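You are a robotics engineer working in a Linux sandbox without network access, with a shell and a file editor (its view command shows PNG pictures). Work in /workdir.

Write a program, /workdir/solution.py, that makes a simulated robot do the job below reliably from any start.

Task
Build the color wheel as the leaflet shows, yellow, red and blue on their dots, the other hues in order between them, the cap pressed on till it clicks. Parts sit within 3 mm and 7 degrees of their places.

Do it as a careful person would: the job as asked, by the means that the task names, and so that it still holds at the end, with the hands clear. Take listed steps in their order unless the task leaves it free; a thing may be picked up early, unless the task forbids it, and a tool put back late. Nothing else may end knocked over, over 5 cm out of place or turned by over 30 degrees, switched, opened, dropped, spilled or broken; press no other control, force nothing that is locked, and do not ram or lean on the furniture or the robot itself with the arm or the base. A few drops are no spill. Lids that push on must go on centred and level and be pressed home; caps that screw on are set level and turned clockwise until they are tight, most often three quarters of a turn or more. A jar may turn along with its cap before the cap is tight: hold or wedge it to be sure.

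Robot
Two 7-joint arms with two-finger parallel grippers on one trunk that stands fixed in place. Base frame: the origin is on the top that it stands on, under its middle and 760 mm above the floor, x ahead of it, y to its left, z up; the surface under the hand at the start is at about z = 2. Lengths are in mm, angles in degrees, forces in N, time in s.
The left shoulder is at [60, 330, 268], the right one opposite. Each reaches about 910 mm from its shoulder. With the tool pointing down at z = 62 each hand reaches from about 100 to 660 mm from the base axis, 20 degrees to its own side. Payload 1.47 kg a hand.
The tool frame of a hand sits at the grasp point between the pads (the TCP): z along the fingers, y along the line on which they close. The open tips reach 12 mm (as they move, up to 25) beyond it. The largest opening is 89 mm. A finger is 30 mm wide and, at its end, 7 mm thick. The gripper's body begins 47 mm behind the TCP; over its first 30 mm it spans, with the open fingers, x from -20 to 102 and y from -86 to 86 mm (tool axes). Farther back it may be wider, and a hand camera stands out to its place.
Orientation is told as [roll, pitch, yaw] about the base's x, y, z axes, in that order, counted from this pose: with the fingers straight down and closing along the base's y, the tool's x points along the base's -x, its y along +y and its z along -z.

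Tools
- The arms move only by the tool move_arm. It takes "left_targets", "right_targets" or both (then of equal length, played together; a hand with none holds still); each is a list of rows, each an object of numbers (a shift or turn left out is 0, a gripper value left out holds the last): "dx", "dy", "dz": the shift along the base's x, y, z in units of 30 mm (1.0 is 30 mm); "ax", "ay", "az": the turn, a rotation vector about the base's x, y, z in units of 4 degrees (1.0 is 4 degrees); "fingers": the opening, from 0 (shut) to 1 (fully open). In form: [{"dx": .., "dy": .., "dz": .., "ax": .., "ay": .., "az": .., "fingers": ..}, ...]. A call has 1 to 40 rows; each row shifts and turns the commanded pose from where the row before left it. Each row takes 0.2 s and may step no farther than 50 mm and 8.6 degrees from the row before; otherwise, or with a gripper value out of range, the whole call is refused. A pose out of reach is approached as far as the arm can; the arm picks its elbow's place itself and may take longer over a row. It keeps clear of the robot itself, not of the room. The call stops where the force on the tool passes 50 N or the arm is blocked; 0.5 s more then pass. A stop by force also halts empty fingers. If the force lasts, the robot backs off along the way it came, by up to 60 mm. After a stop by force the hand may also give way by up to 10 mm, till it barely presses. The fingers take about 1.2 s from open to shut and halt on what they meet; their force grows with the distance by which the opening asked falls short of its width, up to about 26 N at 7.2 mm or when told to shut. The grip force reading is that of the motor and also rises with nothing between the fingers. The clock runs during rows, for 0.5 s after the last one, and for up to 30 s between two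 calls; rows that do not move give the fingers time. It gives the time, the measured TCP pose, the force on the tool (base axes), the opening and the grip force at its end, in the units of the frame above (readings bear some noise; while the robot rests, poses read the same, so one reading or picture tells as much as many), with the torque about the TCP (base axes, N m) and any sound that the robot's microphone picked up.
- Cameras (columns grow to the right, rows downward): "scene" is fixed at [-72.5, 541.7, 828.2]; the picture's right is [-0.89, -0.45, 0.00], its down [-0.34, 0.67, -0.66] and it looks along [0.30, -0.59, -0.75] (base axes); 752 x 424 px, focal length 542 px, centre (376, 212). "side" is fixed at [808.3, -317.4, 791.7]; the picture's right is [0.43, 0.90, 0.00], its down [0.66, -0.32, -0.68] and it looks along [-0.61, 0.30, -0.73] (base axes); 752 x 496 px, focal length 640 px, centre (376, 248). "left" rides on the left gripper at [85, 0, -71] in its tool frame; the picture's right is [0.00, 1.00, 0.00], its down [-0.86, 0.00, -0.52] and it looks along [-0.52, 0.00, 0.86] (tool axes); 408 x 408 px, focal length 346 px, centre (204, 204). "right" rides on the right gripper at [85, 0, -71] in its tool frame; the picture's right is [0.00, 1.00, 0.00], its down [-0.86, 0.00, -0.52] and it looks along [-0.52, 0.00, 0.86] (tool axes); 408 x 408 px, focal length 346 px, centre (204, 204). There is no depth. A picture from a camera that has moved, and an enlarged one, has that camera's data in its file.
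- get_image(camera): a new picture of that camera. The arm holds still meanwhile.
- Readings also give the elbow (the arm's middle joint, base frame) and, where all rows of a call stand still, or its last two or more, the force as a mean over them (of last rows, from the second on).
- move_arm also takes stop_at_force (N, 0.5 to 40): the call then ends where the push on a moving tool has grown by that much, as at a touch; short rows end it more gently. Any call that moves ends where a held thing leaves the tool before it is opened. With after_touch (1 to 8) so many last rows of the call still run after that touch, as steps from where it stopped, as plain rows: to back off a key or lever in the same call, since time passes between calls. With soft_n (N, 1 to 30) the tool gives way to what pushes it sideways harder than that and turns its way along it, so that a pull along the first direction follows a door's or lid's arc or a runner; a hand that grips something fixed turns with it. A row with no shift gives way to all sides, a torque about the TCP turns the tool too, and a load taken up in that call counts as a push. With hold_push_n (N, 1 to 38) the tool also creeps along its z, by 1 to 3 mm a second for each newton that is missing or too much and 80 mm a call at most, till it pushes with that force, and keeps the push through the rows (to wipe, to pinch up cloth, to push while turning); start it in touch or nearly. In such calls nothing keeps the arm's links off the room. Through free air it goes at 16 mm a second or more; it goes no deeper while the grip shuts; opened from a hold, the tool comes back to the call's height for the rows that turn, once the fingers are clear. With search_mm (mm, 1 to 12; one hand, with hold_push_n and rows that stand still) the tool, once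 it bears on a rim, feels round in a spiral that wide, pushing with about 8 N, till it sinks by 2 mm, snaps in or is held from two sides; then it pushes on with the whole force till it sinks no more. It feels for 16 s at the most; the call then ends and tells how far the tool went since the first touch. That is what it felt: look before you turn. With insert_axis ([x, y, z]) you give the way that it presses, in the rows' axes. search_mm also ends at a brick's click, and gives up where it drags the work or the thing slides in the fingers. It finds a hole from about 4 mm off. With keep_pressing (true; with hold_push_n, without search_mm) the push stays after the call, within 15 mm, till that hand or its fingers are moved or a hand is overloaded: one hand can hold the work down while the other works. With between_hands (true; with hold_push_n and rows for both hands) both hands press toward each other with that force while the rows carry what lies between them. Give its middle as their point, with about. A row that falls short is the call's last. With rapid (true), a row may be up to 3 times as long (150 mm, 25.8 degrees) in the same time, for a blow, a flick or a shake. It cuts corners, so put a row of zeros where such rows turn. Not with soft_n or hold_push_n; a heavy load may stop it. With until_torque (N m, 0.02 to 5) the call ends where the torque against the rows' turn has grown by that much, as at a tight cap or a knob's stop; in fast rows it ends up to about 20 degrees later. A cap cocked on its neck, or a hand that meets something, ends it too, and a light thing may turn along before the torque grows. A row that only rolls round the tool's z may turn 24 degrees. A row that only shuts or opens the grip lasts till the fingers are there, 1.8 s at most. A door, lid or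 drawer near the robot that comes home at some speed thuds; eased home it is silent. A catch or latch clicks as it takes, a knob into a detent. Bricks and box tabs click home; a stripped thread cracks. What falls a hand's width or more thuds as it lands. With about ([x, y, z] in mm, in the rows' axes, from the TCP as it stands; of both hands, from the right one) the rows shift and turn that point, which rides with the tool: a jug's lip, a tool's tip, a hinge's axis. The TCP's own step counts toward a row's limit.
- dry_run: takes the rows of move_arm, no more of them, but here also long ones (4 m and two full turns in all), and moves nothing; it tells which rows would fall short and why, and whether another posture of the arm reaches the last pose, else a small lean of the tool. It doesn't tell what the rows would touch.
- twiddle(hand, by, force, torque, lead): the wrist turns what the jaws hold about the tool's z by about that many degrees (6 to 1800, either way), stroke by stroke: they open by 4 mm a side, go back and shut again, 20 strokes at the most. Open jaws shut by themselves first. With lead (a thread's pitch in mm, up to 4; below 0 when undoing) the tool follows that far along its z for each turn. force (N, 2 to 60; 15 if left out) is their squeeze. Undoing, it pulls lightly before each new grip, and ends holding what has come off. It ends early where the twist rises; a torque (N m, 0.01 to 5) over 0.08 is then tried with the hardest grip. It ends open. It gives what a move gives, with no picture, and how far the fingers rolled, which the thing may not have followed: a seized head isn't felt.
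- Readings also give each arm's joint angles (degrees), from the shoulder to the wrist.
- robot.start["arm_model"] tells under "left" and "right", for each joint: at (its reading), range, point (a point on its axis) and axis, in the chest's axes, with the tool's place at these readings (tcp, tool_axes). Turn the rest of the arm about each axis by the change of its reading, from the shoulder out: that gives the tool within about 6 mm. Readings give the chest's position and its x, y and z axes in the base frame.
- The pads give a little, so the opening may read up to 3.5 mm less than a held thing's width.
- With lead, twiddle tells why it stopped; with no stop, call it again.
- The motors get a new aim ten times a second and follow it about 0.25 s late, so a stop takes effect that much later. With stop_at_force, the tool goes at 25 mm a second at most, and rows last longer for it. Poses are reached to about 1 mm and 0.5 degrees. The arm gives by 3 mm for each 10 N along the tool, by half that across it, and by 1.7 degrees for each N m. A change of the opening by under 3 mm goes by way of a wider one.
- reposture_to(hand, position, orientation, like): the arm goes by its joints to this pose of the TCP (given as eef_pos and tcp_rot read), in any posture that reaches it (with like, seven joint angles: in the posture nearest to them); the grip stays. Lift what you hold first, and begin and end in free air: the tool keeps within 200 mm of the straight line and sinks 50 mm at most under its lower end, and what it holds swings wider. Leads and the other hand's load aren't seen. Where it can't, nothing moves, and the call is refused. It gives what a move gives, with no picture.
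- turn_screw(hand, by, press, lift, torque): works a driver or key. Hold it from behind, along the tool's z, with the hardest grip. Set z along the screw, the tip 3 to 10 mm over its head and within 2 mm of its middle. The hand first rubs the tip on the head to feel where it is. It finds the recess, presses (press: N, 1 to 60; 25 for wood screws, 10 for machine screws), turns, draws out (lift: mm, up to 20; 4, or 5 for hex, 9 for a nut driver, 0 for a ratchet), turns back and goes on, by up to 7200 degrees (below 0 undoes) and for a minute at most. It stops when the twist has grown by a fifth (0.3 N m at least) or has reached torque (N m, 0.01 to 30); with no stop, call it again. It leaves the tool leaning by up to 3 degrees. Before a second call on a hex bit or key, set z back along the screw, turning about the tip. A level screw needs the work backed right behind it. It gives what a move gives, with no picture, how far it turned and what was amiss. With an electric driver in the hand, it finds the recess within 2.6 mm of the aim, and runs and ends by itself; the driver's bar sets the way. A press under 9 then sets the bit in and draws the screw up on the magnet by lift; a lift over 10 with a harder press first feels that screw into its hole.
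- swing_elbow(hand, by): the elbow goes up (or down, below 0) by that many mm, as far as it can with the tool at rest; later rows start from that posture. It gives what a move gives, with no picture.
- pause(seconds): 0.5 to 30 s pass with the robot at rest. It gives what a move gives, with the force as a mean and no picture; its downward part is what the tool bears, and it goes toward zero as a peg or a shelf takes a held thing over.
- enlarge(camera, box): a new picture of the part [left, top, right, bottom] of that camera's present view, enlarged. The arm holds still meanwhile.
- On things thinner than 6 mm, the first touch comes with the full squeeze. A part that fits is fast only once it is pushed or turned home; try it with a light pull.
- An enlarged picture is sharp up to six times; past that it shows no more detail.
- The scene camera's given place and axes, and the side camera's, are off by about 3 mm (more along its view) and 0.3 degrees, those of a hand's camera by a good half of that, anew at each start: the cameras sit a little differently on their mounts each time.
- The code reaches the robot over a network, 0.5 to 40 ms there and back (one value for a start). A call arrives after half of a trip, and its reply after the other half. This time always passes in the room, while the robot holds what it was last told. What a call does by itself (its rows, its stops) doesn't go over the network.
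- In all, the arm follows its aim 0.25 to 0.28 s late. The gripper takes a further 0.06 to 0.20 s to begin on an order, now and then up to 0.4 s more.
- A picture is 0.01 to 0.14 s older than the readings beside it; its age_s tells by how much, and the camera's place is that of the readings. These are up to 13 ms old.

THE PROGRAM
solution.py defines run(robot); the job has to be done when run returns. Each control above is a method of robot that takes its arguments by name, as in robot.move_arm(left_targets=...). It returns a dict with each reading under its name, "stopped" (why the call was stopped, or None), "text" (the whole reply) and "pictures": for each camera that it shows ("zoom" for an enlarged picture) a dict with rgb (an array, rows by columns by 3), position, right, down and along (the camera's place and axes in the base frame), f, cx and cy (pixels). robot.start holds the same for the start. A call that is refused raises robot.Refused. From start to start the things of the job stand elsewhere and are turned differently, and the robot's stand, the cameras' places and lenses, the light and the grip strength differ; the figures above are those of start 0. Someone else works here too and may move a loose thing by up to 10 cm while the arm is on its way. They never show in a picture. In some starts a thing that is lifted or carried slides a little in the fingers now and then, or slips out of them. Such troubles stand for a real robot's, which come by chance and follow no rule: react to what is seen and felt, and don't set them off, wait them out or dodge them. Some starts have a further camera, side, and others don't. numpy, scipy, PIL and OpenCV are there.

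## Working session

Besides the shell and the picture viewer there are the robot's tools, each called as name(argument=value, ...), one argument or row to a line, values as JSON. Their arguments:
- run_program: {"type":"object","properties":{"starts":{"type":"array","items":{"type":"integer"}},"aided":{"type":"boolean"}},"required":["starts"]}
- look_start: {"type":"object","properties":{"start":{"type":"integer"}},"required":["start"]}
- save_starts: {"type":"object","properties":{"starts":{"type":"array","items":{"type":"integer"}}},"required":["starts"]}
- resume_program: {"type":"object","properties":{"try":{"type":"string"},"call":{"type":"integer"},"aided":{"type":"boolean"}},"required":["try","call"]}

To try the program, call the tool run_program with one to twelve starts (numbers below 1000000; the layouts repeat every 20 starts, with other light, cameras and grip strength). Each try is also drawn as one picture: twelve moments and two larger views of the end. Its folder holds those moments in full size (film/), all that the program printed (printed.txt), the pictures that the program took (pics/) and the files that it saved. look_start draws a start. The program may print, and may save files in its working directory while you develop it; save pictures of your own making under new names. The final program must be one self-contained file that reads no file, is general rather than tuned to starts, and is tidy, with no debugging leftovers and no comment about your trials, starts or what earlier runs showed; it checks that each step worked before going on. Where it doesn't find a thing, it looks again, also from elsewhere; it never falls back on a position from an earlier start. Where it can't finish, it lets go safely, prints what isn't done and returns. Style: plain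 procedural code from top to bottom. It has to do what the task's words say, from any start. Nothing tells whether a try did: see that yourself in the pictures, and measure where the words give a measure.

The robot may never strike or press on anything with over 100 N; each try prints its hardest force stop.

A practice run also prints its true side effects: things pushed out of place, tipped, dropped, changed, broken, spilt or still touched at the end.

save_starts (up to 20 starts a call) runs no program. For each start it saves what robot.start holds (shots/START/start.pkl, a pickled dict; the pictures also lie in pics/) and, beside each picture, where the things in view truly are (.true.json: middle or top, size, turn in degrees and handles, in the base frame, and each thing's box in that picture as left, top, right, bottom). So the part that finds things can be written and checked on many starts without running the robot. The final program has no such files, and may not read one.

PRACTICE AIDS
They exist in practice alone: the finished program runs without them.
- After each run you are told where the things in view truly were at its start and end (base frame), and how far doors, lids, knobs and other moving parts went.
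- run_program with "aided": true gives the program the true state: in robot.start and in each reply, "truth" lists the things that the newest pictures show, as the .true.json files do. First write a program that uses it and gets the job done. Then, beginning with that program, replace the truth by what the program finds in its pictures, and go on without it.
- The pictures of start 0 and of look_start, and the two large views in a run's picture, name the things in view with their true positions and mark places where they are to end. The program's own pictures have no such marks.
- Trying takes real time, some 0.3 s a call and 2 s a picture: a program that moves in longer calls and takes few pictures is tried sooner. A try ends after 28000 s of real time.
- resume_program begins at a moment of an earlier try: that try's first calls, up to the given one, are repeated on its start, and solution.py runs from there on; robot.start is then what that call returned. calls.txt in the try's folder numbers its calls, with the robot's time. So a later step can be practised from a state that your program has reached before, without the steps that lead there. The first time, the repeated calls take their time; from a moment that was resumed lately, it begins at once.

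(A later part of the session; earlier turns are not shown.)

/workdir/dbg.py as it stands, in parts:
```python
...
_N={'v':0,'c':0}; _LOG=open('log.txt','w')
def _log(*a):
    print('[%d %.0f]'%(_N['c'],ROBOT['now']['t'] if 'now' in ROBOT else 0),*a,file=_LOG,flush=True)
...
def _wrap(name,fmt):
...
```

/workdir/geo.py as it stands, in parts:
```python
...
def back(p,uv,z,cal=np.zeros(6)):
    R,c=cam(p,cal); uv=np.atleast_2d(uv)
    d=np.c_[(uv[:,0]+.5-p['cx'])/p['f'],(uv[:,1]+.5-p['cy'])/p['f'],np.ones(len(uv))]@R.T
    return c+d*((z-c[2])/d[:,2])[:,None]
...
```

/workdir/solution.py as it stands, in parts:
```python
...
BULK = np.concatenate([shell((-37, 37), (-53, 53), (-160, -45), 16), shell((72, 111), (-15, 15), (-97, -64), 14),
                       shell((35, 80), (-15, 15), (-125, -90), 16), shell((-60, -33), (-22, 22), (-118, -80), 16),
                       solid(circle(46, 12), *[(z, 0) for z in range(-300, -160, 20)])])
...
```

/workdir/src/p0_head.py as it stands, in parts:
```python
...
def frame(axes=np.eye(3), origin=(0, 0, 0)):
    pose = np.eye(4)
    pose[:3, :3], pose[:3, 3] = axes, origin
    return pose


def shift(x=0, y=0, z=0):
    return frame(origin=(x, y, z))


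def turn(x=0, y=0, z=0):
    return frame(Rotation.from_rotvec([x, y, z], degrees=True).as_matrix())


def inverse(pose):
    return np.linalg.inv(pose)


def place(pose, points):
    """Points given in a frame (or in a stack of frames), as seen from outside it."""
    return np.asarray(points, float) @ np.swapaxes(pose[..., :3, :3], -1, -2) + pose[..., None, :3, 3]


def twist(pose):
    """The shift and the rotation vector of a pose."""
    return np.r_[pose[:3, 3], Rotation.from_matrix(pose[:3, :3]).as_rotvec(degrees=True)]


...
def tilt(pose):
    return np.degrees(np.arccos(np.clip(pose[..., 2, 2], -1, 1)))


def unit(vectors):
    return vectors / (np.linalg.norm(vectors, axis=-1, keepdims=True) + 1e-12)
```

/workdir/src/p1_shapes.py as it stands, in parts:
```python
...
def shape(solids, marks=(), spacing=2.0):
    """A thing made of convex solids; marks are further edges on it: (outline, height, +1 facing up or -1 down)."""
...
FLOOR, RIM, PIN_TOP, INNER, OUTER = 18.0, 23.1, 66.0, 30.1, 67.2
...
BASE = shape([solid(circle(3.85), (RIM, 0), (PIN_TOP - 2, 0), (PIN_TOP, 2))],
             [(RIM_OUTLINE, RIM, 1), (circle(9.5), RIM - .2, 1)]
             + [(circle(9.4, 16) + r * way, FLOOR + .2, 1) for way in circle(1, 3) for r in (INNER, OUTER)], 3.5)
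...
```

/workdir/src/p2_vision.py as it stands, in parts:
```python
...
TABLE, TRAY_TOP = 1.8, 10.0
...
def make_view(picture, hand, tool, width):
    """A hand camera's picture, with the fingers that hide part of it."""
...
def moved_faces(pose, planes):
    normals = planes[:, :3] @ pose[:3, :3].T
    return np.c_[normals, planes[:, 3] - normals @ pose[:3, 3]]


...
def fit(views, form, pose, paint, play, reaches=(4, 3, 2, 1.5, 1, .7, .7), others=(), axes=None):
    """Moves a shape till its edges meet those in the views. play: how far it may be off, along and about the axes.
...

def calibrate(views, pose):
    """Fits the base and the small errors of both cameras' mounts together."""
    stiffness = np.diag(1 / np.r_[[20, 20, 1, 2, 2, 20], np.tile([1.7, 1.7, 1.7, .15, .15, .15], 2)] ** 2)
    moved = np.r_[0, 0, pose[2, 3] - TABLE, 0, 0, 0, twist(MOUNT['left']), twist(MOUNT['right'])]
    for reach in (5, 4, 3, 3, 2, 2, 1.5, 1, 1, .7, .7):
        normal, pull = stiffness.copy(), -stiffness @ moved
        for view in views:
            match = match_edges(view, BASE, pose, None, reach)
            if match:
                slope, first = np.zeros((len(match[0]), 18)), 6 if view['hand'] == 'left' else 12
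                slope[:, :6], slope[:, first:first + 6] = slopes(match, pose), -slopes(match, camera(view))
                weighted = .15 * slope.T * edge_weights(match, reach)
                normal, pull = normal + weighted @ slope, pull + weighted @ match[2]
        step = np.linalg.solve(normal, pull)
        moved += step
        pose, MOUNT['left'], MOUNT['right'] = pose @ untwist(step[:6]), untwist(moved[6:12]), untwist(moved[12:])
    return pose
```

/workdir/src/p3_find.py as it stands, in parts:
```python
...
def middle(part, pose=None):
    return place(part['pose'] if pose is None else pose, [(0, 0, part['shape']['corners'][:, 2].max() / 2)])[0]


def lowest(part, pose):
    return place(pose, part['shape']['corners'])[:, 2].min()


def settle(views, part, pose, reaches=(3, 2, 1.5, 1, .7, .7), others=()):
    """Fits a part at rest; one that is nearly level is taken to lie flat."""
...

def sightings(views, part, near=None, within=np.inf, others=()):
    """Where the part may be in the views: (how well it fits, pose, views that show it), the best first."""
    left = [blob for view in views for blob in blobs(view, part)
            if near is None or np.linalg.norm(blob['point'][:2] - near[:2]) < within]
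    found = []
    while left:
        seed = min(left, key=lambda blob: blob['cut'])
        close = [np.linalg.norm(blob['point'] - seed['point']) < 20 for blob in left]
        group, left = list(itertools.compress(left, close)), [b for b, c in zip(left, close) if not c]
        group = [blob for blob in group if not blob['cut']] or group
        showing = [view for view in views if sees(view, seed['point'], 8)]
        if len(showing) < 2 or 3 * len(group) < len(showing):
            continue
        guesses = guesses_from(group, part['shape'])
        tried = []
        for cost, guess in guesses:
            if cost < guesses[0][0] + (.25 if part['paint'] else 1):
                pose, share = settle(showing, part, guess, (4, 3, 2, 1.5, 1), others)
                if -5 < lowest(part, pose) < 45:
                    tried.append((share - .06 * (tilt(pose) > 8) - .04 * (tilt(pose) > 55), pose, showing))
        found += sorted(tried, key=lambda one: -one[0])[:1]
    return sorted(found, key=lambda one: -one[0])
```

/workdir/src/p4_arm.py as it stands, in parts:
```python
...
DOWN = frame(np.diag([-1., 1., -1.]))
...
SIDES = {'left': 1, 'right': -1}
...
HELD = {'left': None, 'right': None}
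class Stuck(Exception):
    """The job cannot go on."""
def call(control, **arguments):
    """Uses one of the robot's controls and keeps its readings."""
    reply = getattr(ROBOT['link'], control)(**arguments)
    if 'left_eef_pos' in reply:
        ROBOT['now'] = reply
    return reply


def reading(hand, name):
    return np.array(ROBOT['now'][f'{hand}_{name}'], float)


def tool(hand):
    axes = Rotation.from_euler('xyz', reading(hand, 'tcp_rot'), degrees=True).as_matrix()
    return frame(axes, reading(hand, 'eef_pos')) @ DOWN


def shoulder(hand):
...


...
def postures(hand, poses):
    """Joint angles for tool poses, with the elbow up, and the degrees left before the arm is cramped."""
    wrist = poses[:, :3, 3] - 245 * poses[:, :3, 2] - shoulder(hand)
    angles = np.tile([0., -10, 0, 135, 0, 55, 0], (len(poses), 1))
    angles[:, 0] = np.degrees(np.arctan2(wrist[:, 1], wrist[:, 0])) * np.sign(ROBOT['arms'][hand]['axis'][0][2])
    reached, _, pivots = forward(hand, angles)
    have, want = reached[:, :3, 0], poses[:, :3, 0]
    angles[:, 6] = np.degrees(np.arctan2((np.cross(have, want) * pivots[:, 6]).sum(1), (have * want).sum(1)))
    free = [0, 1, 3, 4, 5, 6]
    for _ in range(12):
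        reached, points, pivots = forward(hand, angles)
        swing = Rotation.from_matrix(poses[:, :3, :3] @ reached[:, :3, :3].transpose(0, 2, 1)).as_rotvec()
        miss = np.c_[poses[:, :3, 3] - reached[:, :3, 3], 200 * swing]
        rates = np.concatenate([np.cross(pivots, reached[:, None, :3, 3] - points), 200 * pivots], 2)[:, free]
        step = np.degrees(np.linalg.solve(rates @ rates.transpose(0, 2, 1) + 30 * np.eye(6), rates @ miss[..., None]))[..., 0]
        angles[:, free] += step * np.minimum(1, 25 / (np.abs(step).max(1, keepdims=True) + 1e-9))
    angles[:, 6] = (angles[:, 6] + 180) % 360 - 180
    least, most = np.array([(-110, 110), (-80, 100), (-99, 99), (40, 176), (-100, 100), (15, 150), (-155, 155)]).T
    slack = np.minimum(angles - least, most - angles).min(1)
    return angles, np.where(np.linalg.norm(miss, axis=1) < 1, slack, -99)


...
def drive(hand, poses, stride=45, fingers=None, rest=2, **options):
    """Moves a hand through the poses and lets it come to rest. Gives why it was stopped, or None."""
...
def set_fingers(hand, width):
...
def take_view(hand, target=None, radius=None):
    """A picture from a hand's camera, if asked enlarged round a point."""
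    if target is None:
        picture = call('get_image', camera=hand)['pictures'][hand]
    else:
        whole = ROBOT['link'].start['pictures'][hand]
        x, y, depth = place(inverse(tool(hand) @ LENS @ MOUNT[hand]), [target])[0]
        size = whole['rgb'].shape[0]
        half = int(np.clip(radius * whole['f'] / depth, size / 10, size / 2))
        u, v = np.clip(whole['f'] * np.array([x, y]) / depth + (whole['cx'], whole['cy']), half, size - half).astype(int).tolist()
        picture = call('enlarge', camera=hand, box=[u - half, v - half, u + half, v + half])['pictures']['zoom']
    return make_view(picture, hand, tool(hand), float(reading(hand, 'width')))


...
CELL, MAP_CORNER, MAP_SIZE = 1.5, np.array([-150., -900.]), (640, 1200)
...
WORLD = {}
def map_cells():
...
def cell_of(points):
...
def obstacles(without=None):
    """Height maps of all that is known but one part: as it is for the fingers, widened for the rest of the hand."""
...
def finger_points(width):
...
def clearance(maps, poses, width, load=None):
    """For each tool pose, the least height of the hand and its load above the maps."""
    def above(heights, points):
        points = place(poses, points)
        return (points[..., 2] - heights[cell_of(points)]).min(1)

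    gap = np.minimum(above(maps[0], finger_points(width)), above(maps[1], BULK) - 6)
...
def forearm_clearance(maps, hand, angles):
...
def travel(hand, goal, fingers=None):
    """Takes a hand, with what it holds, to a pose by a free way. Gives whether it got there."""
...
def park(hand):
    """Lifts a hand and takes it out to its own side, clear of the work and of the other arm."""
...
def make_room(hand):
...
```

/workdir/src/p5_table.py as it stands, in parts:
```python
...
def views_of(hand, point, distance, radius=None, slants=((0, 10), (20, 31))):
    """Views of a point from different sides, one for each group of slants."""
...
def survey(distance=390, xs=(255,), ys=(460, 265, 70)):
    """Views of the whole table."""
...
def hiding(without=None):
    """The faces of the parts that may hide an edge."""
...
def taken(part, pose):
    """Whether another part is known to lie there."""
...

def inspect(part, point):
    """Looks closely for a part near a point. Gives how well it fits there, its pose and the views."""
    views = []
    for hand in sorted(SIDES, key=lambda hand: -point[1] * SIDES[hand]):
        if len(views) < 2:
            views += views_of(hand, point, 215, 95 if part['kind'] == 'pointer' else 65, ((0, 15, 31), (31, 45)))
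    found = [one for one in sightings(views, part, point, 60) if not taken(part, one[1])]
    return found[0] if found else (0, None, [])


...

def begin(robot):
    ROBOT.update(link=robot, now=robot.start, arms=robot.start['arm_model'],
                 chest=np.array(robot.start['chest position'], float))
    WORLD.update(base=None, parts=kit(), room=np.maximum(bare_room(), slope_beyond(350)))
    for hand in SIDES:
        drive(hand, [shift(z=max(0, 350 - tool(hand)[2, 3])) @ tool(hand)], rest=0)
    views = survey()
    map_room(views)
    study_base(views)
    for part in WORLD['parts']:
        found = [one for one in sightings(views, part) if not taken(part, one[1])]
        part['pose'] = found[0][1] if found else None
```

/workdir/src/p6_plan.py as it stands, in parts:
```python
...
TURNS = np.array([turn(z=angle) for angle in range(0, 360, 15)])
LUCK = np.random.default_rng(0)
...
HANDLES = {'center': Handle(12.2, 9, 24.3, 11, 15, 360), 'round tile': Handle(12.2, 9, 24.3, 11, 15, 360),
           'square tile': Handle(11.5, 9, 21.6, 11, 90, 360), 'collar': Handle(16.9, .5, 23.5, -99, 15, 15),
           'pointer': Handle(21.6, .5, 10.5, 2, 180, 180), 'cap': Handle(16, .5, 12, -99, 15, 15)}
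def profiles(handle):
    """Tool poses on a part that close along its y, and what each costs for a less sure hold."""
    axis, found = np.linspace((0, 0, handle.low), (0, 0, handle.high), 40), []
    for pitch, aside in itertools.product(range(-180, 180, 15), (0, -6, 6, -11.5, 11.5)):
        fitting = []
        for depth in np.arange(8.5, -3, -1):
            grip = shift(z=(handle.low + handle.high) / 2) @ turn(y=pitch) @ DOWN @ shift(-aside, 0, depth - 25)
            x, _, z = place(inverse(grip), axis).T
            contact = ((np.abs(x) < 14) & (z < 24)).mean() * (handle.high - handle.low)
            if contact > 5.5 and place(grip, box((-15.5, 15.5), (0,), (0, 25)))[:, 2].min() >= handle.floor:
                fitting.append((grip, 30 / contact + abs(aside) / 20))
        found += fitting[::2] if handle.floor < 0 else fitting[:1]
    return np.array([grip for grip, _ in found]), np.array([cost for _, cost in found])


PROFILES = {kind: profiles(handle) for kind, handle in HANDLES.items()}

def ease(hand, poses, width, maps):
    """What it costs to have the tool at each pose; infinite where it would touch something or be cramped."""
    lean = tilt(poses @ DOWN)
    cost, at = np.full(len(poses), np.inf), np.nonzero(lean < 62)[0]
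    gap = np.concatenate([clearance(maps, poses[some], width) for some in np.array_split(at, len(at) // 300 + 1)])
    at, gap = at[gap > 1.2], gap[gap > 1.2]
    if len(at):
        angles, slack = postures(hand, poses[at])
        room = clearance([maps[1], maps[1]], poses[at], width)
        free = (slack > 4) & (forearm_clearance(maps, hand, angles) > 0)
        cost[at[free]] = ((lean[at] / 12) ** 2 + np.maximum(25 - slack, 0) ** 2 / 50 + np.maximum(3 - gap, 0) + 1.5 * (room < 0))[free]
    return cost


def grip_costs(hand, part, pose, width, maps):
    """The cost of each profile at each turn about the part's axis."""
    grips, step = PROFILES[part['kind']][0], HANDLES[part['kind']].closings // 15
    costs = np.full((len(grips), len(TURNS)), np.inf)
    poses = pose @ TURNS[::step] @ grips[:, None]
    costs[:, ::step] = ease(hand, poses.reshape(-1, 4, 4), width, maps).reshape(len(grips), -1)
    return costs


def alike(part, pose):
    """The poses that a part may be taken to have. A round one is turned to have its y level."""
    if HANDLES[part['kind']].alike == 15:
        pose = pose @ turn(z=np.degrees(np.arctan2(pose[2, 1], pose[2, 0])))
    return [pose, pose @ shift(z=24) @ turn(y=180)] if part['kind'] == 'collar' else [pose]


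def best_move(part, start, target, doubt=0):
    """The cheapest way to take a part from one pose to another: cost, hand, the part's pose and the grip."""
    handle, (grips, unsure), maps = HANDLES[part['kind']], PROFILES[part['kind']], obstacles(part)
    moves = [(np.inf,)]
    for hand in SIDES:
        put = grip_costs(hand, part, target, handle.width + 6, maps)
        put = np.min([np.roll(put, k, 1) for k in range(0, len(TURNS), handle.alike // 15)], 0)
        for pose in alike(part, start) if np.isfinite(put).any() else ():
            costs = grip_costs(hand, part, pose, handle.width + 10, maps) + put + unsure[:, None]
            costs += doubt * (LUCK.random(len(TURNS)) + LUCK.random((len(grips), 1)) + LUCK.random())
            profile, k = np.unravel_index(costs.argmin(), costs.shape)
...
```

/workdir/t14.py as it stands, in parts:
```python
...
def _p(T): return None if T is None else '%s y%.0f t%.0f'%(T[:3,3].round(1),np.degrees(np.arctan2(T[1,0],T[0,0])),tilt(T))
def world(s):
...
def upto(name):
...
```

```bash
cd /workdir && python - <<'E'
s=open('src/p6_plan.py').read()
a=s.index('def ease(')
s=s[:a]+'''def ease(hand, poses, width, maps):
    """What it costs to have the tool at each pose; infinite where it would touch something or be cramped."""
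    lean = tilt(poses @ DOWN)
    cost, at = np.full(len(poses), np.inf), np.nonzero(lean < 62)[0]
    if len(at):
        _, one, same = np.unique(poses[at, :3, :3].round(2).reshape(-1, 9), axis=0, return_index=True, return_inverse=True)
        angles, slack = postures(hand, poses[at[one]])
        slack = np.where(forearm_clearance(maps, hand, angles) > 0, slack, -99)[same.ravel()]
        at, slack = at[slack > 4], slack[slack > 4]
        gap, roomy = clearance(maps, poses[at], width), clearance([maps[1]] * 2, poses[at], width) > 0
        stretch = np.linalg.norm(poses[at, :2, 3] - shoulder(hand)[:2], axis=1)
        cost[at] = np.where(gap > 1.2, (lean[at] / 12) ** 2 + np.maximum(25 - slack, 0) ** 2 / 50 + np.maximum(3 - gap, 0)
                            + 1.5 * ~roomy + np.maximum(stretch - 400, 0) / 80, np.inf)
    return cost


def grip_costs(hand, part, pose, width, maps, wanted=slice(None)):
    """The cost of each profile at each turn about the part's axis."""
    grips, step = PROFILES[part['kind']][0], HANDLES[part['kind']].closings // 15
    costs = np.full((len(grips), len(TURNS)), np.inf)
    poses = pose @ TURNS[::step] @ grips[wanted, None]
    costs[wanted, ::step] = ease(hand, poses.reshape(-1, 4, 4), width, maps).reshape(poses.shape[:2])
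    return costs


def alike(part, pose):
    """The poses that a part may be taken to have. A round one is turned to have its y level."""
    if HANDLES[part['kind']].alike == 15:
        pose = pose @ turn(z=np.degrees(np.arctan2(pose[2, 1], pose[2, 0])))
    return [pose, pose @ shift(z=24) @ turn(y=180)] if part['kind'] == 'collar' else [pose]


def picks(part, start, doubt=0):
    """The ways to pick a part up: hand, the pose that it is taken to have, and the costs of the grips."""
    maps, unsure, found = obstacles(part), PROFILES[part['kind']][1][:, None], []
    for hand, pose in itertools.product(SIDES, alike(part, start)):
        costs = grip_costs(hand, part, pose, HANDLES[part['kind']].width + 10, maps) + unsure
        found.append((hand, pose, costs + doubt * (LUCK.random(len(TURNS)) + LUCK.random(unsure.shape) + LUCK.random())))
    return found


def best_move(part, ways, target):
    """The cheapest of the ways to pick a part up that also lets it be put at a pose: cost, hand, pose and grip."""
    handle, maps, moves = HANDLES[part['kind']], obstacles(part), []
    for hand, pose, costs in ways:
        least = costs.min(1)
        put = grip_costs(hand, part, target, handle.width + 6, maps, np.isfinite(least) & (least <= np.sort(least)[:60].max()))
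        costs = costs + np.min([np.roll(put, k, 1) for k in range(0, len(TURNS), handle.alike // 15)], 0)
        profile, k = np.unravel_index(costs.argmin(), costs.shape)
        moves.append((costs[profile, k], hand, pose, TURNS[k] @ PROFILES[part['kind']][0][profile]))
    return min(moves, key=lambda move: move[0])


def homes(part):
    """Where a part may be let go to end at home, and what that costs: the collar can slide the last of the way."""
    return [(WORLD['base'] @ part['home'] @ shift(z=drop), drop / 3) for drop in ((0, 8, 16) if part['kind'] == 'collar' else (0,))]


def rests(part, attitudes):
    """Poses in which a part touches free table near the middle, with these attitudes turned all round."""
    free = cv2.distanceTransform((obstacles(part)[0] <= TABLE + .1).astype(np.uint8), cv2.DIST_L2, 5) * CELL
    cells, spots = map_cells(), []
    spare = free - np.linalg.norm(part['shape']['corners'][:, :2], axis=1).max()
    score = np.minimum(spare, 35) + 5 * np.minimum(spare - 12, 0) - .15 * np.linalg.norm(cells - (230, 0), axis=2)
    score[cells[..., 0] < 130] = -np.inf
    for _ in range(3):
        spots.append(cells.reshape(-1, 2)[score.argmax()])
        score[np.linalg.norm(cells - spots[-1], axis=2) < 90] = -np.inf
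    turned = [spin @ frame(attitude[:3, :3]) for attitude in attitudes for spin in TURNS[::3]]
    return [[shift(*(spot - middle(part, pose)[:2]), TABLE - lowest(part, pose)) @ pose for pose in turned] for spot in spots]


def way_home(part, ways):
    moves = [(best_move(part, ways, home), extra) for home, extra in homes(part)]
    return min(((move[0] + extra, *move[1:]) for move, extra in moves), key=lambda move: move[0])


def plan(part, doubt):
    """A hand, the part's pose and a grip that take it home; or else, with a pose to rest it in, nearer to that."""
    ways = picks(part, part['pose'], doubt)
    cost, *move = way_home(part, ways)
    if cost < 45:
        return *move, None
    attitudes = [np.eye(4), part['pose']] + [turn(y=90)] * (part['kind'] == 'cap')
    for poses in rests(part, attitudes):
        for first, rest in sorted(((best_move(part, ways, rest), rest) for rest in poses), key=lambda pair: pair[0][0]):
            settled = rest if tilt(rest) > 45 else shift(*rest[:2, 3], TABLE) @ turn(z=twist(rest)[5])
            if first[0] < cost and way_home(part, picks(part, settled))[0] < 45:
                return *first[1:], rest
    if np.isinf(cost):
        raise Stuck(f"no grip was found for the {part['name']}")
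    return *move, None


'''
s=s.replace("found += fitting[::2] if handle.floor < 0 else fitting[:1]","found += fitting[:6:2] if handle.floor < 0 else fitting[:1]")
open('src/p6_plan.py','w').write(s)
s=open('src/p4_arm.py').read()
s=s.replace('''    def above(heights, points):
        points = place(poses, points)
        return (points[..., 2] - heights[cell_of(points)]).min(1)
''','''    def above(heights, points):
        placed = (place(some, points) for some in np.array_split(poses, len(poses) // 200 + 1))
        return np.concatenate([(some[..., 2] - heights[cell_of(some)]).min(1) for some in placed])
''')
open('src/p4_arm.py','w').write(s)
E
cat > t15.py <<'E'
from t14 import *
from t14 import _p
for s in map(int,sys.argv[1:]):
    world(s); print('==',s)
    for part in WORLD['parts']:
        if part['name']=='collar' and s in (14,17,19,15):
            c={14:(163,-455,-20),17:(166,-548,0),19:(166,-478,0),15:(238,-349,90)}[s]
            part['pose']=shift(c[0],c[1],10.25)@turn(z=c[2])@turn(y=90)@shift(z=-12)
        t=time.time()
        try: hand,pose,grip,rest=plan(part,0)
        except Stuck as e: print(e,_p(part['pose'])); continue
        g=pose@grip
        if tilt(g@DOWN)>20 or rest is not None or part['name']=='collar': print(' ',part['name'],_p(part['pose']),hand,'lean %.0f pitch %.0f'%(tilt(g@DOWN),tilt(grip@DOWN)),g[:3,2].round(1),_p(rest),'%.1fs'%(time.time()-t))
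        if rest is not None and tilt(rest)>45:
            part['pose']=rest; hand,pose,grip,rest=plan(part,0); g=pose@grip; print('     then',hand,'lean %.0f pitch %.0f'%(tilt(g@DOWN),tilt(grip@DOWN)),_p(rest))
        part['pose']=WORLD['base']@part['home']
E
export OMP_NUM_THREADS=1; (python t15.py 14 17 19 > v/o1.txt 2>&1 & python t15.py 2 15 7 12 > v/o2.txt 2>&1; wait); cat v/o1.txt v/o2.txt | cut -c1-170
```

```text
== 14
  blue center piece [ 172.2 -304.4    8.6] y-126 t20 left lean 25 pitch 45 [-0.4 -0.1 -0.9] [133.8  51.2  11.6] y-171 t20 4.7s
  violet tile [168.1 282.    6.7] y-166 t27 right lean 20 pitch 45 [-0.3  0.1 -0.9] [133.3  58.9   8.2] y-121 t27 4.3s
  lime tile [267.5 310.7   7. ] y-158 t31 left lean 21 pitch 15 [-0.2 -0.3 -0.9] None 0.3s
no grip was found for the collar [ 151.7 -450.9   10.2] y-20 t90
== 17
  amber tile [360.  -29.8   8.8] y-17 t24 right lean 36 pitch 60 [ 0.6 -0.2 -0.8] [171.9 -75.8   7.5] y-152 t24 3.1s
no grip was found for the collar [ 154.  -548.    10.2] y0 t90
== 19
no grip was found for the collar [ 154.  -478.    10.2] y0 t90
== 2
  lime tile [268.4 377.1   9.6] y170 t0 left lean 30 pitch 30 [-0.1 -0.5 -0.9] None 0.3s
  amber tile [357.  176.5   7.9] y90 t25 left lean 28 pitch 15 [ 0.2  0.4 -0.9] None 0.3s
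  collar [ 193.8 -393.9   -1.6] y112 t0 left lean 15 pitch 15 [-0.  -0.3 -1. ] None 1.2s
== 15
  violet tile [190.5 439.8   9.7] y48 t0 right lean 30 pitch 30 [-0.2  0.5 -0.9] None 0.4s
  lime tile [260.4 459.    8.9] y135 t26 left lean 26 pitch 0 [-0.  -0.4 -0.9] None 0.3s
  indigo tile [268.7 372.    9.5] y-8 t0 left lean 30 pitch 30 [-0.1 -0.5 -0.9] None 0.3s
no grip was found for the collar [ 238.  -361.    10.2] y90 t90
== 7
  red tile [172.8 190.2   8.8] y24 t29 right lean 29 pitch 0 [ 0.5 -0.  -0.9] None 0.5s
  orange tile [170.5 329.   10. ] y3 t26 right lean 21 pitch 45 [-0.3  0.2 -0.9] None 0.4s
  collar [ 272.3 -305.3   11. ] y-165 t0 left lean 0 pitch 0 [ 0. -0. -1.] None 2.1s
== 12
  violet tile [169.9 376.1   7.5] y-85 t23 right lean 23 pitch 45 [-0.4  0.1 -0.9] [130.5 -61.1   8.6] y5 t23 3.4s
  collar [ 186.6 -293.3   11. ] y113 t0 left lean 0 pitch 0 [ 0. -0. -1.] None 2.2s
  cap [ 298.  -587.     7.1] y153 t43 right lean 17 pitch 60 [-0.3  0.1 -1. ] [138.3   1.8   7.2] y-162 t43 5.4s
```

```bash
cd /workdir && cat > t16.py <<'E'
from t14 import *
from t14 import _p
for s in (19,15):
    world(s); part=upto('collar'); c={14:(163,-455,-20),17:(166,-548,0),19:(166,-478,0),15:(238,-349,90)}[s]
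    part['pose']=shift(c[0],c[1],10.25)@turn(z=c[2])@turn(y=90)@shift(z=-12)
    for hand,pose,costs in picks(part,part['pose']):
        G=PROFILES['collar'][0]; print(s,hand,np.isfinite(costs).sum(),sorted({(round(float(tilt(G[i]@DOWN))),int(k)) for i,k in zip(*np.nonzero(np.isfinite(costs)))})[:30])
    R=rests(part,[np.eye(4),part['pose']]); print([_p(r[0]) for r in R])
    for r in R:
        for rest in r[8:]:
            w=picks(part,rest); print('   ',_p(rest),[ (h,sorted({round(float(tilt(PROFILES['collar'][0][i]@DOWN))) for i in np.nonzero(np.isfinite(c))[0]})[:2]) for h,p,c in w],round(way_home(part,w)[0],1))
        break
    G=PROFILES['collar'][0]
    for home,_ in homes(part):
        c=grip_costs('right',part,home,23,obstacles(part)).min(1); print(sorted({(round(twist(G[i]@DOWN)[4])) for i in np.nonzero(np.isfinite(c))[0]}))
E
OMP_NUM_THREADS=1 python t16.py | cut -c1-250
```

```text
19 left 0 []
19 left 0 []
19 right 0 []
19 right 0 []
['[156.   39.    1.4] y0 t0', '[313.5  36.    1.4] y0 t0', '[132.  126.    1.4] y0 t0']
    [144.2  39.   10.2] y0 t90 [('left', [60, 75]), ('left', [90, 105]), ('right', [60, 75]), ('right', [90, 105])] inf
    [147.7  30.7  10.2] y45 t90 [('left', [60, 75]), ('left', [90, 105]), ('right', [60, 75]), ('right', [90, 105])] inf
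    [156.   27.2  10.2] y90 t90 [('left', [90, 105]), ('left', [75, 90]), ('right', [60, 75]), ('right', [90, 105])] inf
    [164.3  30.7  10.2] y135 t90 [('left', [90, 105]), ('left', [75, 90]), ('right', [60, 75]), ('right', [60, 75])] inf
    [167.8  39.   10.2] y180 t90 [('left', [90, 105]), ('left', [60, 75]), ('right', [90, 105]), ('right', [60, 75])] inf
    [164.3  47.3  10.2] y-135 t90 [('left', [90, 105]), ('left', [60, 75]), ('right', [90, 105]), ('right', [60, 75])] inf
    [156.   50.8  10.2] y-90 t90 [('left', [75, 90]), ('left', [90, 105]), ('right', [90, 105]), ('right', [60, 75])] inf
    [147.7  47.3  10.2] y-45 t90 [('left', [75, 90]), ('left', [90, 105]), ('right', [60, 75]), ('right', [60, 75])] inf
[-45, -30, -15, 0, 15]
[-45, -30, -15, 0, 15, 30, 45]
[-60, -45, -30, -15, 0, 15, 30, 45]
15 left 6 [(75, 12), (90, 12)]
15 left 6 [(90, 12), (105, 12)]
15 right 0 []
15 right 0 []
['[195.  -52.5   1.4] y0 t0', '[136.5  16.5   1.4] y0 t0', '[318.  -66.    1.4] y0 t0']
    [195.  -64.3  10.2] y90 t90 [('left', [90, 105]), ('left', [60, 75]), ('right', [75, 90]), ('right', [90, 105])] inf
    [203.3 -60.8  10.2] y135 t90 [('left', [90, 105]), ('left', [60, 75]), ('right', [90, 105]), ('right', [60, 75])] inf
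    [206.8 -52.5  10.2] y180 t90 [('left', [75, 90]), ('left', [60, 75]), ('right', [75, 90]), ('right', [60, 75])] inf
    [203.3 -44.2  10.2] y-135 t90 [('left', [60, 75]), ('left', [60, 75]), ('right', [90, 105]), ('right', [75, 90])] inf
    [195.  -40.7  10.2] y-90 t90 [('left', [60, 75]), ('left', [90, 105]), ('right', [90, 105]), ('right', [75, 90])] inf
    [186.7 -44.2  10.2] y-45 t90 [('left', [60, 75]), ('left', [90, 105]), ('right', [60, 75]), ('right', [90, 105])] inf
    [183.2 -52.5  10.2] y-0 t90 [('left', [60, 75]), ('left', [75, 90]), ('right', [60, 75]), ('right', [75, 90])] inf
    [186.7 -60.8  10.2] y45 t90 [('left', [60, 75]), ('left', [60, 75]), ('right', [75, 90]), ('right', [90, 105])] inf
[-45, -30, -15, 0, 15, 30, 45]
[-45, -30, -15, 0, 15, 30, 45]
[-60, -45, -30, -15, 0, 15, 30, 45, 60]
```

```bash
cd /workdir && cat > t16.py <<'E'
from t14 import *
from t14 import _p
world(15); part=upto('collar')
rest=shift(195,-52.5,10.25)@turn(z=-90)@turn(y=90)@shift(z=-12); part['pose']=rest
pose=alike(part,rest)[0]; maps=obstacles(part); G=PROFILES['collar'][0]
for k in (0,12):
  for g in G:
    P=pose@TURNS[k]@g
    if abs(tilt(g@DOWN)-45)<1 and tilt(P@DOWN)<62:
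        f=place(P,finger_points(27)); b=place(P,BULK); q,sl=postures('left',P[None])
        print(k,place(inverse(g),[(0,0,12)])[0].round(1),P[:3,0].round(1),'f %.1f b %.1f'%((f[:,2]-maps[0][cell_of(f)]).min(),(b[:,2]-maps[1][cell_of(b)]).min()-6),sl.round(),q.round())
E
OMP_NUM_THREADS=1 python t16.py | cut -c1-150 | awk 'NR%2==0' | head -30
```

```text
0 [-0.   0.  18.5] [ 0.  -0.7 -0.7] f -7.1 b -26.5 [33.] [[77. 43.  0. 93. -9. 88. -9.]]
0 [-6.   0.  16.5] [ 0.  -0.7 -0.7] f -12.8 b -32.2 [33.] [[77. 44.  0. 92. -9. 88. -9.]]
0 [-6.   0.  20.5] [ 0.  -0.7 -0.7] f -9.9 b -29.4 [33.] [[77. 45.  0. 91. -9. 88. -9.]]
0 [ 6.   0.  18.5] [ 0.  -0.7 -0.7] f -2.9 b -22.3 [33.] [[77. 42.  0. 94. -9. 88. -9.]]
0 [-11.5   0.   16.5] [ 0.  -0.7 -0.7] f -16.7 b -36.1 [33.] [[77. 45.  0. 91. -9. 88. -9.]]
0 [-11.5   0.   20.5] [ 0.  -0.7 -0.7] f -13.8 b -33.2 [33.] [[77. 46.  0. 90. -9. 89. -9.]]
0 [11.5  0.  18.5] [ 0.  -0.7 -0.7] f 1.0 b -18.4 [34.] [[ 76.  41.   0.  96. -10.  88.  -9.]]
12 [-0.   0.  16.5] [0.  0.7 0.7] f -8.5 b 10.8 [-16.] [[ 77.  43.   0.  93.  -9.  88. 171.]]
12 [-0.   0.  20.5] [0.  0.7 0.7] f -5.7 b 13.6 [-16.] [[ 77.  43.   0.  93.  -9.  88. 171.]]
12 [-6.   0.  18.5] [0.  0.7 0.7] f -2.9 b 16.4 [-16.] [[ 77.  42.   0.  94.  -9.  88. 171.]]
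12 [ 6.   0.  16.5] [0.  0.7 0.7] f -12.8 b 6.6 [-16.] [[ 77.  44.   0.  92.  -9.  88. 171.]]
12 [ 6.   0.  20.5] [0.  0.7 0.7] f -9.9 b 9.4 [-16.] [[ 77.  45.   0.  91.  -9.  88. 171.]]
12 [-11.5   0.   18.5] [0.  0.7 0.7] f 1.0 b 20.3 [-16.] [[ 76.  41.   0.  96. -10.  88. 171.]]
12 [11.5  0.  16.5] [0.  0.7 0.7] f -16.7 b 2.7 [-16.] [[ 77.  46.   0.  91.  -9.  88. 171.]]
12 [11.5  0.  20.5] [0.  0.7 0.7] f -13.8 b 5.5 [-16.] [[ 77.  46.   0.  90.  -9.  89. 171.]]
```

```bash
cd /workdir && cat > t16.py <<'E'
from t14 import *
from t14 import _p
world(15); part=upto('collar'); maps=obstacles(part); G=PROFILES['collar'][0]
for yaw in range(0,360,45):
  rest=shift(195,-52.5,10.25)@turn(z=yaw)@turn(y=90)@shift(z=-12); pose=alike(part,rest)[0]
  for g in G:
    P=pose@TURNS[12]@g; c=place(inverse(g),[(0,0,12)])[0]
    if abs(tilt(g@DOWN)-45)<1 and tilt(P@DOWN)<62 and c[0]<-11:
        f=place(P,finger_points(27)); b=place(P,BULK); q,sl=postures('left',P[None])
        if c[2]>19: print(yaw,c.round(1),P[:3,0].round(1),'f %.1f b %.1f'%((f[:,2]-maps[0][cell_of(f)]).min(),(b[:,2]-maps[1][cell_of(b)]).min()-6),sl.round(),q.round(),ease('left',P[None],27,maps))
for g in G:
    c=place(inverse(g),[(0,0,12)])[0]
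    if abs(tilt(g@DOWN)-45)<1 and abs(c[0])>11: print(twist(g@DOWN)[4].round(),c.round(1),end='; ')
E
OMP_NUM_THREADS=1 python t16.py | cut -c1-400 | head -30
```

```text
0 [-11.5   0.   20.5] [-0.7  0.   0.7] f -1.2 b -8.9 [3.] [[  52.   29.    0.  118.   37.   69. -152.]] [inf]
45 [-11.5   0.   20.5] [-0.5 -0.5  0.7] f 2.4 b -11.6 [7.] [[  52.   14.    0.  143.   74.   47. -148.]] [inf]
90 [-11.5   0.   20.5] [-0.  -0.7  0.7] f 2.4 b -11.6 [-42.] [[  66.    7.    0.  153.  142.   28. -162.]] [inf]
135 [-11.5   0.   20.5] [ 0.5 -0.5  0.7] f -0.7 b -816.6 [-31.] [[  77.    7.    0.  153. -131.   30.  158.]] [inf]
180 [-11.5   0.   20.5] [ 0.7 -0.   0.7] f 2.4 b -841.1 [7.] [[ 90.  16.   0. 140. -68.  50. 148.]] [inf]
225 [-11.5   0.   20.5] [0.5 0.5 0.7] f 2.4 b 21.7 [1.] [[ 88.  31.   0. 115. -33.  72. 154.]] [inf]
270 [-11.5   0.   20.5] [0.  0.7 0.7] f 2.4 b 21.7 [-16.] [[ 76.  41.   0.  95. -10.  88. 171.]] [inf]
315 [-11.5   0.   20.5] [-0.5  0.5  0.7] f 2.4 b 21.8 [-13.] [[  63.   40.    0.   97.   13.   87. -168.]] [inf]
-45.0 [-11.5   0.   16.5]; -45.0 [-11.5   0.   18.5]; -45.0 [-11.5   0.   20.5]; -45.0 [11.5  0.  16.5]; -45.0 [11.5  0.  18.5]; -45.0 [11.5  0.  20.5]; 45.0 [-11.5   0.   16.5]; 45.0 [-11.5   0.   18.5]; 45.0 [-11.5   0.   20.5]; 45.0 [11.5  0.  16.5]; 45.0 [11.5  0.  18.5]; 45.0 [11.5  0.  20.5]; 
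```

```bash
cd /workdir && sed -i 's/(15, 150), (-155, 155)\]/(15, 150), (-170, 170)]/' src/p4_arm.py && export OMP_NUM_THREADS=1; (python t15.py 14 17 > v/o1.txt 2>&1 & python t15.py 19 15 > v/o2.txt 2>&1; wait); cat v/o1.txt v/o2.txt | cut -c1-170
```

```text
== 14
  blue center piece [ 172.2 -304.4    8.6] y-126 t20 left lean 25 pitch 45 [-0.4 -0.1 -0.9] [133.8  51.2  11.6] y-171 t20 5.1s
  violet tile [168.1 282.    6.7] y-166 t27 right lean 20 pitch 45 [-0.3  0.1 -0.9] [133.3  58.9   8.2] y-121 t27 4.4s
  lime tile [267.5 310.7   7. ] y-158 t31 left lean 21 pitch 15 [-0.2 -0.3 -0.9] None 0.5s
no grip was found for the collar [ 151.7 -450.9   10.2] y-20 t90
== 17
  amber tile [360.  -29.8   8.8] y-17 t24 right lean 36 pitch 60 [ 0.6 -0.2 -0.8] [171.9 -75.8   7.5] y-152 t24 4.3s
  collar [ 154.  -548.    10.2] y0 t90 right lean 15 pitch 75 [-0.3 -0.  -1. ] [121.7   0.   10.2] y0 t90 23.7s
     then right lean 45 pitch 45 None
== 19
  collar [ 154.  -478.    10.2] y0 t90 right lean 30 pitch 120 [-0.5  0.  -0.9] [164.3  47.3  10.2] y-135 t90 19.0s
     then left lean 45 pitch 45 None
== 15
  lime tile [260.4 459.    8.9] y135 t26 left lean 26 pitch 0 [-0.  -0.4 -0.9] None 0.3s
  indigo tile [268.7 372.    9.5] y-8 t0 left lean 30 pitch 30 [-0.1 -0.5 -0.9] None 0.3s
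  collar [ 238.  -361.    10.2] y90 t90 left lean 15 pitch 105 [-0.  -0.3 -1. ] [186.7 -60.8  10.2] y45 t90 5.9s
     then left lean 45 pitch 45 None
```

```bash
cd /workdir && python - <<'E'
s=open('src/p6_plan.py').read()
s=s.replace("fitting[:6:2]","fitting[:8:2]")
open('src/p6_plan.py','w').write(s)
s=open('src/p2_vision.py').read()
s=s.replace('''def calibrate(views, pose):''','''def support(views, part, pose, others=()):
    """The share of a part's edges that the views bear out at a pose."""
    return fit(views, part['shape'], pose, part['paint'], [.01] * 6, (1,), others)[1]


def calibrate(views, pose):''')
open('src/p2_vision.py','w').write(s)
s=open('src/p5_table.py').read()
a=s.index('def inspect('); b=s.index('def begin(')
s=s[:a]+'''def close_up(part):
    """How many mm round a part its close views show."""
    return 95 if part['kind'] == 'pointer' else 65


def inspect(part, guess):
    """Looks closely for a part at and near a pose. Gives how well it fits, its pose and the views."""
    point, views, others = middle(part, guess), [], hiding(part)
    for hand in sorted(SIDES, key=lambda hand: -point[1] * SIDES[hand]):
        if len(views) < 2:
            views += views_of(hand, point, 215, close_up(part), ((0, 15, 31), (31, 45)))
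    pose, share = settle(views, part, guess, others=others)
    found = sightings(views, part, point, 60, others) + [(likely(part, pose, share), pose, views)]
    return max([one for one in found if not taken(part, one[1])], key=lambda one: one[0], default=(0, None, []))


def locate(part):
    """Finds a part: where it was last seen, else where the survey shows it, else in a new and closer survey."""
    def guesses():
        if part['pose'] is not None:
            yield part['pose']
        for views in (lambda: WORLD['views'], survey, lambda: survey(270, (170, 310), (540, 420, 300, 180, 60))):
            yield from [pose for share, pose, _ in sightings(views(), part) if share > .25 and not taken(part, pose)][:4]

    for guess in guesses():
        share, pose, views = inspect(part, guess)
        if share > .5:
            part.update(pose=pose, views=views)
            return
    raise Stuck(f"the {part['name']} was not found")


'''+s[b:]
open('src/p5_table.py','w').write(s)
s=open('src/p3_find.py').read()
s=s.replace('''                if -5 < lowest(part, pose) < 45:
                    tried.append((share - .06 * (tilt(pose) > 8) - .04 * (tilt(pose) > 55), pose, showing))
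''','''                tried.append((likely(part, pose, share), pose, showing))
''')
s=s.replace('''def sightings(''','''def likely(part, pose, share):
    """The share of edges that bear a pose out, less for poses in which the part seldom lies."""
    return (share - .06 * (tilt(pose) > 8) - .04 * (tilt(pose) > 55)) * (-5 < lowest(part, pose) < 70)


def sightings(''')
open('src/p3_find.py','w').write(s)
s=open('src/p4_arm.py').read()
s=s.replace('''    return make_view(picture, hand, tool(hand), float(reading(hand, 'width')))''','''    return make_view(picture, hand, tool(hand), float(reading(hand, 'width')))''')
open('src/p4_arm.py','w').write(s)
E
cat > src/p7_job.py <<'E'
# ---------------------------------------------------------------- moving a part

def backed(goal, distance):
    """A tool pose drawn back from a grip, as near to straight up as the pads allow."""
    closing = goal[:3, 1]
    return shift(*distance * unit(np.array([0, 0, 1]) - closing[2] * closing)) @ goal


def feel(hand, goal, force=4):
    """Moves to a pose, slowly at the end, till something is touched. Gives the mm that were left."""
    way = goal[:3, 3] - tool(hand)[:3, 3]
    near = shift(*-unit(way) * 14) @ goal
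    if np.linalg.norm(way) < 18 or not drive(hand, [near], 4, rest=0, stop_at_force=force):
        drive(hand, [goal], 1.5, stop_at_force=force)
    return (goal[:3, 3] - tool(hand)[:3, 3]) @ unit(way)


def holds(hand, part):
    return -4.5 < reading(hand, 'width') - HANDLES[part['kind']].width < 4


def let_go(hand, part, rise=65):
    """Opens the fingers just enough and draws back."""
    set_fingers(hand, HANDLES[part['kind']].width + 6)
    if HELD[hand]:
        part['pose'], HELD[hand] = tool(hand) @ part['held'], None
    drive(hand, [backed(tool(hand), 20)], 5, rest=0)
    drive(hand, [shift(z=rise - 20) @ tool(hand)], 20)


def pick_up(hand, part, grip):
    """Checks that a part is still there, grips it and lifts it. Gives whether it is held."""
    make_room(hand)
    if not travel(hand, backed(part['pose'] @ grip, 65), HANDLES[part['kind']].width + 10):
        return False
    view, others = take_view(hand, middle(part), close_up(part) - 15), hiding(part)
    pose, _ = settle(part['views'] + [view], part, part['pose'], (2, 1.5, 1, .7), others)
    if support([view], part, pose, others) < .35:
        return False
    part['pose'], goal = pose, pose @ grip
    drive(hand, [backed(goal, 40)], 20, rest=1)
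    short = feel(hand, goal)
    if short > 1.5:
        drive(hand, [backed(tool(hand), 1)])
    if short < 6:
        set_fingers(hand, 0)
    if not holds(hand, part):
        let_go(hand, part)
        return False
    part.update(held=inverse(tool(hand)) @ pose, pose=None)
    HELD[hand] = part
    drive(hand, [backed(tool(hand), 14)], 4, rest=0)
    drive(hand, [shift(z=max(85 - lowest(part, tool(hand) @ part['held']), 0)) @ tool(hand)], 20, rest=1)
    return True


def measure_held(hand, part):
    """Looks how a part sits in the fingers. Gives its pose in the room, or None if it is gone."""
    guess = tool(hand) @ part['held']
    view = take_view(hand, middle(part, guess), close_up(part) - 20)
    if not holds(hand, part):
        return None
    pose, share = fit([view], part['shape'], guess, part['paint'], (3, 1.5, 3, 2, 6, 8), axes=tool(hand) @ shift(z=20))
    part['held'] = inverse(tool(hand)) @ pose
    return pose


def aim(hand, part, targets):
    """The easiest of the targets for a part as it is held, turned in any way that leaves it alike; or None."""
    handle, maps = HANDLES[part['kind']], obstacles()
    spins = TURNS[::handle.alike // 15]
    poses = np.concatenate([target @ spins for target, _ in targets])
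    costs = ease(hand, poses @ inverse(part['held']), handle.width + 6, maps, 0) + np.repeat([extra for _, extra in targets], len(spins))
    roll = postures(hand, poses @ inverse(part['held']))[0][:, 6] - reading(hand, 'joint angles')[6]
    return poses[(costs + np.abs(roll) / 200).argmin()] if np.isfinite(costs).any() else None


def put_down(hand, part, rest):
    """Carries a part to its home or a resting pose, lines it up by sight, lowers it by touch and lets go."""
    target = aim(hand, part, homes(part) if rest is None else [(rest, 0)])
    if target is None:
        raise Stuck('no aim')
    above = place(inverse(WORLD['base']), [target[:3, 3]])[0, 2]
    on_pin = rest is None and not part['home'][:2, 3].any()
    entry, high = PIN_TOP + 4 - above if on_pin else 9, PIN_TOP + 18 - above
    if not travel(hand, shift(z=high) @ target @ inverse(part['held'])):
        raise Stuck('no way')
    for tries in range(5):
        pose = measure_held(hand, part)
        if pose is None:
            let_go(hand, part, 20)
            return
        if tries < 2:
            base_in_place(hand, part)
        wanted = target @ shift(z=entry)
        off = twist(inverse(wanted) @ pose)
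        if np.linalg.norm(off[:2]) < .6 and abs(off[2]) < 3 and np.linalg.norm(off[3:]) < 1.5:
            break
        goal = wanted @ inverse(pose) @ tool(hand)
        if tries == 0:
            drive(hand, [shift(z=tool(hand)[2, 3] - goal[2, 3]) @ goal], rest=0)
        drive(hand, [goal], 5, stop_at_force=4)
    short = feel(hand, shift(*-target[:3, 2] * (entry + off[2] + 1.5)) @ tool(hand))
    if part['kind'] == 'cap' and rest is None:
        press_cap(hand, part)
    let_go(hand, part)


def base_in_place(hand, part):
    view = take_view(hand)
    others = hiding() + [moved_faces(tool(hand) @ part['held'], planes) for planes in part['shape']['faces']]
    return fit([view], BASE, WORLD['base'], None, (2, 2, .5, .2, .2, 1.5), (3, 2, 1.5, 1, 1), others)


def press_cap(hand, part):
    for force in (8, 15, 25):
        call('move_arm', **{hand + '_targets': [{'dx': 0.}] * 8}, hold_push_n=force)


def misplacement(part, pose):
    """The mm and the degrees by which a pose is off the part's home."""
    home, alike_at = WORLD['base'] @ part['home'], HANDLES[part['kind']].alike
    off = min((inverse(home) @ one for one in alike(part, pose)), key=tilt)
    yaw = (np.degrees(np.arctan2(off[1, 0], off[0, 0])) + alike_at / 2) % alike_at - alike_at / 2
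    return np.linalg.norm(off[:3, 3]), max(tilt(off), abs(yaw) * (alike_at > 15))


def at_home(part):
    distance, angle = misplacement(part, part['pose'])
    return distance < 2.2 and angle < 4


def install(part):
    """Brings a part home, trying anew till it is seen to be there."""
    for attempt in range(8):
        locate(part)
        if at_home(part):
            part['done'] = True
            return
        hand, part['pose'], grip, rest = plan(part, 2 * attempt)
        if pick_up(hand, part, grip):
            put_down(hand, part, rest)
    raise Stuck(f"the {part['name']} could not be put in its place")


def run(robot):
    try:
        begin(robot)
        for part in WORLD['parts']:
            install(part)
    except Stuck as reason:
        print(f'Not finished: {reason}.')
    for hand in SIDES:
        park(hand)
E
python - <<'E'
s=open('/workdir/src/p6_plan.py').read()
s=s.replace("def ease(hand, poses, width, maps):","def ease(hand, poses, width, maps, margin=1.2):").replace("np.where(gap > 1.2,","np.where(gap > margin,")
open('/workdir/src/p6_plan.py','w').write(s)
s=open('/workdir/dbg.py').read()
s+='''
_wrap('map_room',lambda r,v:'trays %s'%[_p(t) for t in WORLD['trays']])
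def _tr(part):
    t=[t for t in _N.get('truth') or [] if t['name']==part['name']]
    return 'true %s y%s t%s'%(t[0]['centre'],(t[0]['yaw']+270)%360-180,t[0].get('tilt')) if t else ''
_wrap('inspect',lambda r,p,g:'%s %.2f %s mid %s v%s %s'%(p['name'],r[0],_p(r[1]),r[1] is not None and middle(p,r[1]).round(1),[v['id'] for v in r[2]],_tr(p)))
_wrap('plan',lambda r,p,d:'%s %s lean %.0f pitch %.0f c%s rest %s'%(p['name'],r[0],tilt(r[1]@r[2]@DOWN),twist(r[2]@DOWN)[4] if 0 else tilt(r[2]@DOWN),place(inverse(r[2]),[(0,0,16)])[0].round(),_p(r[3])))
_wrap('support',lambda r,v,p,pose,*a:'%.2f v%s %s'%(r,[x['id'] for x in v],_p(pose)))
_wrap('feel',lambda r,h,g,*a:'short %.1f F%s'%(r,reading(h,'contact_force')))
_wrap('pick_up',lambda r,h,p,g:'%s w%.1f'%(r,reading(h,'width')))
_mh=measure_held
def measure_held(hand,part):
    b=part['held'].copy(); r=_mh(hand,part); T=shift(z=20)
    _log('held v%d'%_N['v'],'w%.1f'%reading(hand,'width'),r is not None and ('moved',twist(inverse(T)@part['held']@inverse(b)@T).round(1),'off',twist(inverse(WORLD['base']@part['home'])@r).round(1))); return r
_wrap('base_in_place',lambda r,h,p:'%.2f %s'%(r[1],twist(inverse(WORLD['base'])@r[0]).round(1)) if isinstance(r,tuple) else str(r))
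_wrap('misplacement',lambda r,p,pose:'%s %.1f mm %.1f deg %s'%(p['name'],*r,twist(inverse(WORLD['base']@p['home'])@pose).round(1)[:5]))
'''
open('/workdir/dbg.py','w').write(s)
E
python build.py dbg.py
```

```text
1299 lines
```

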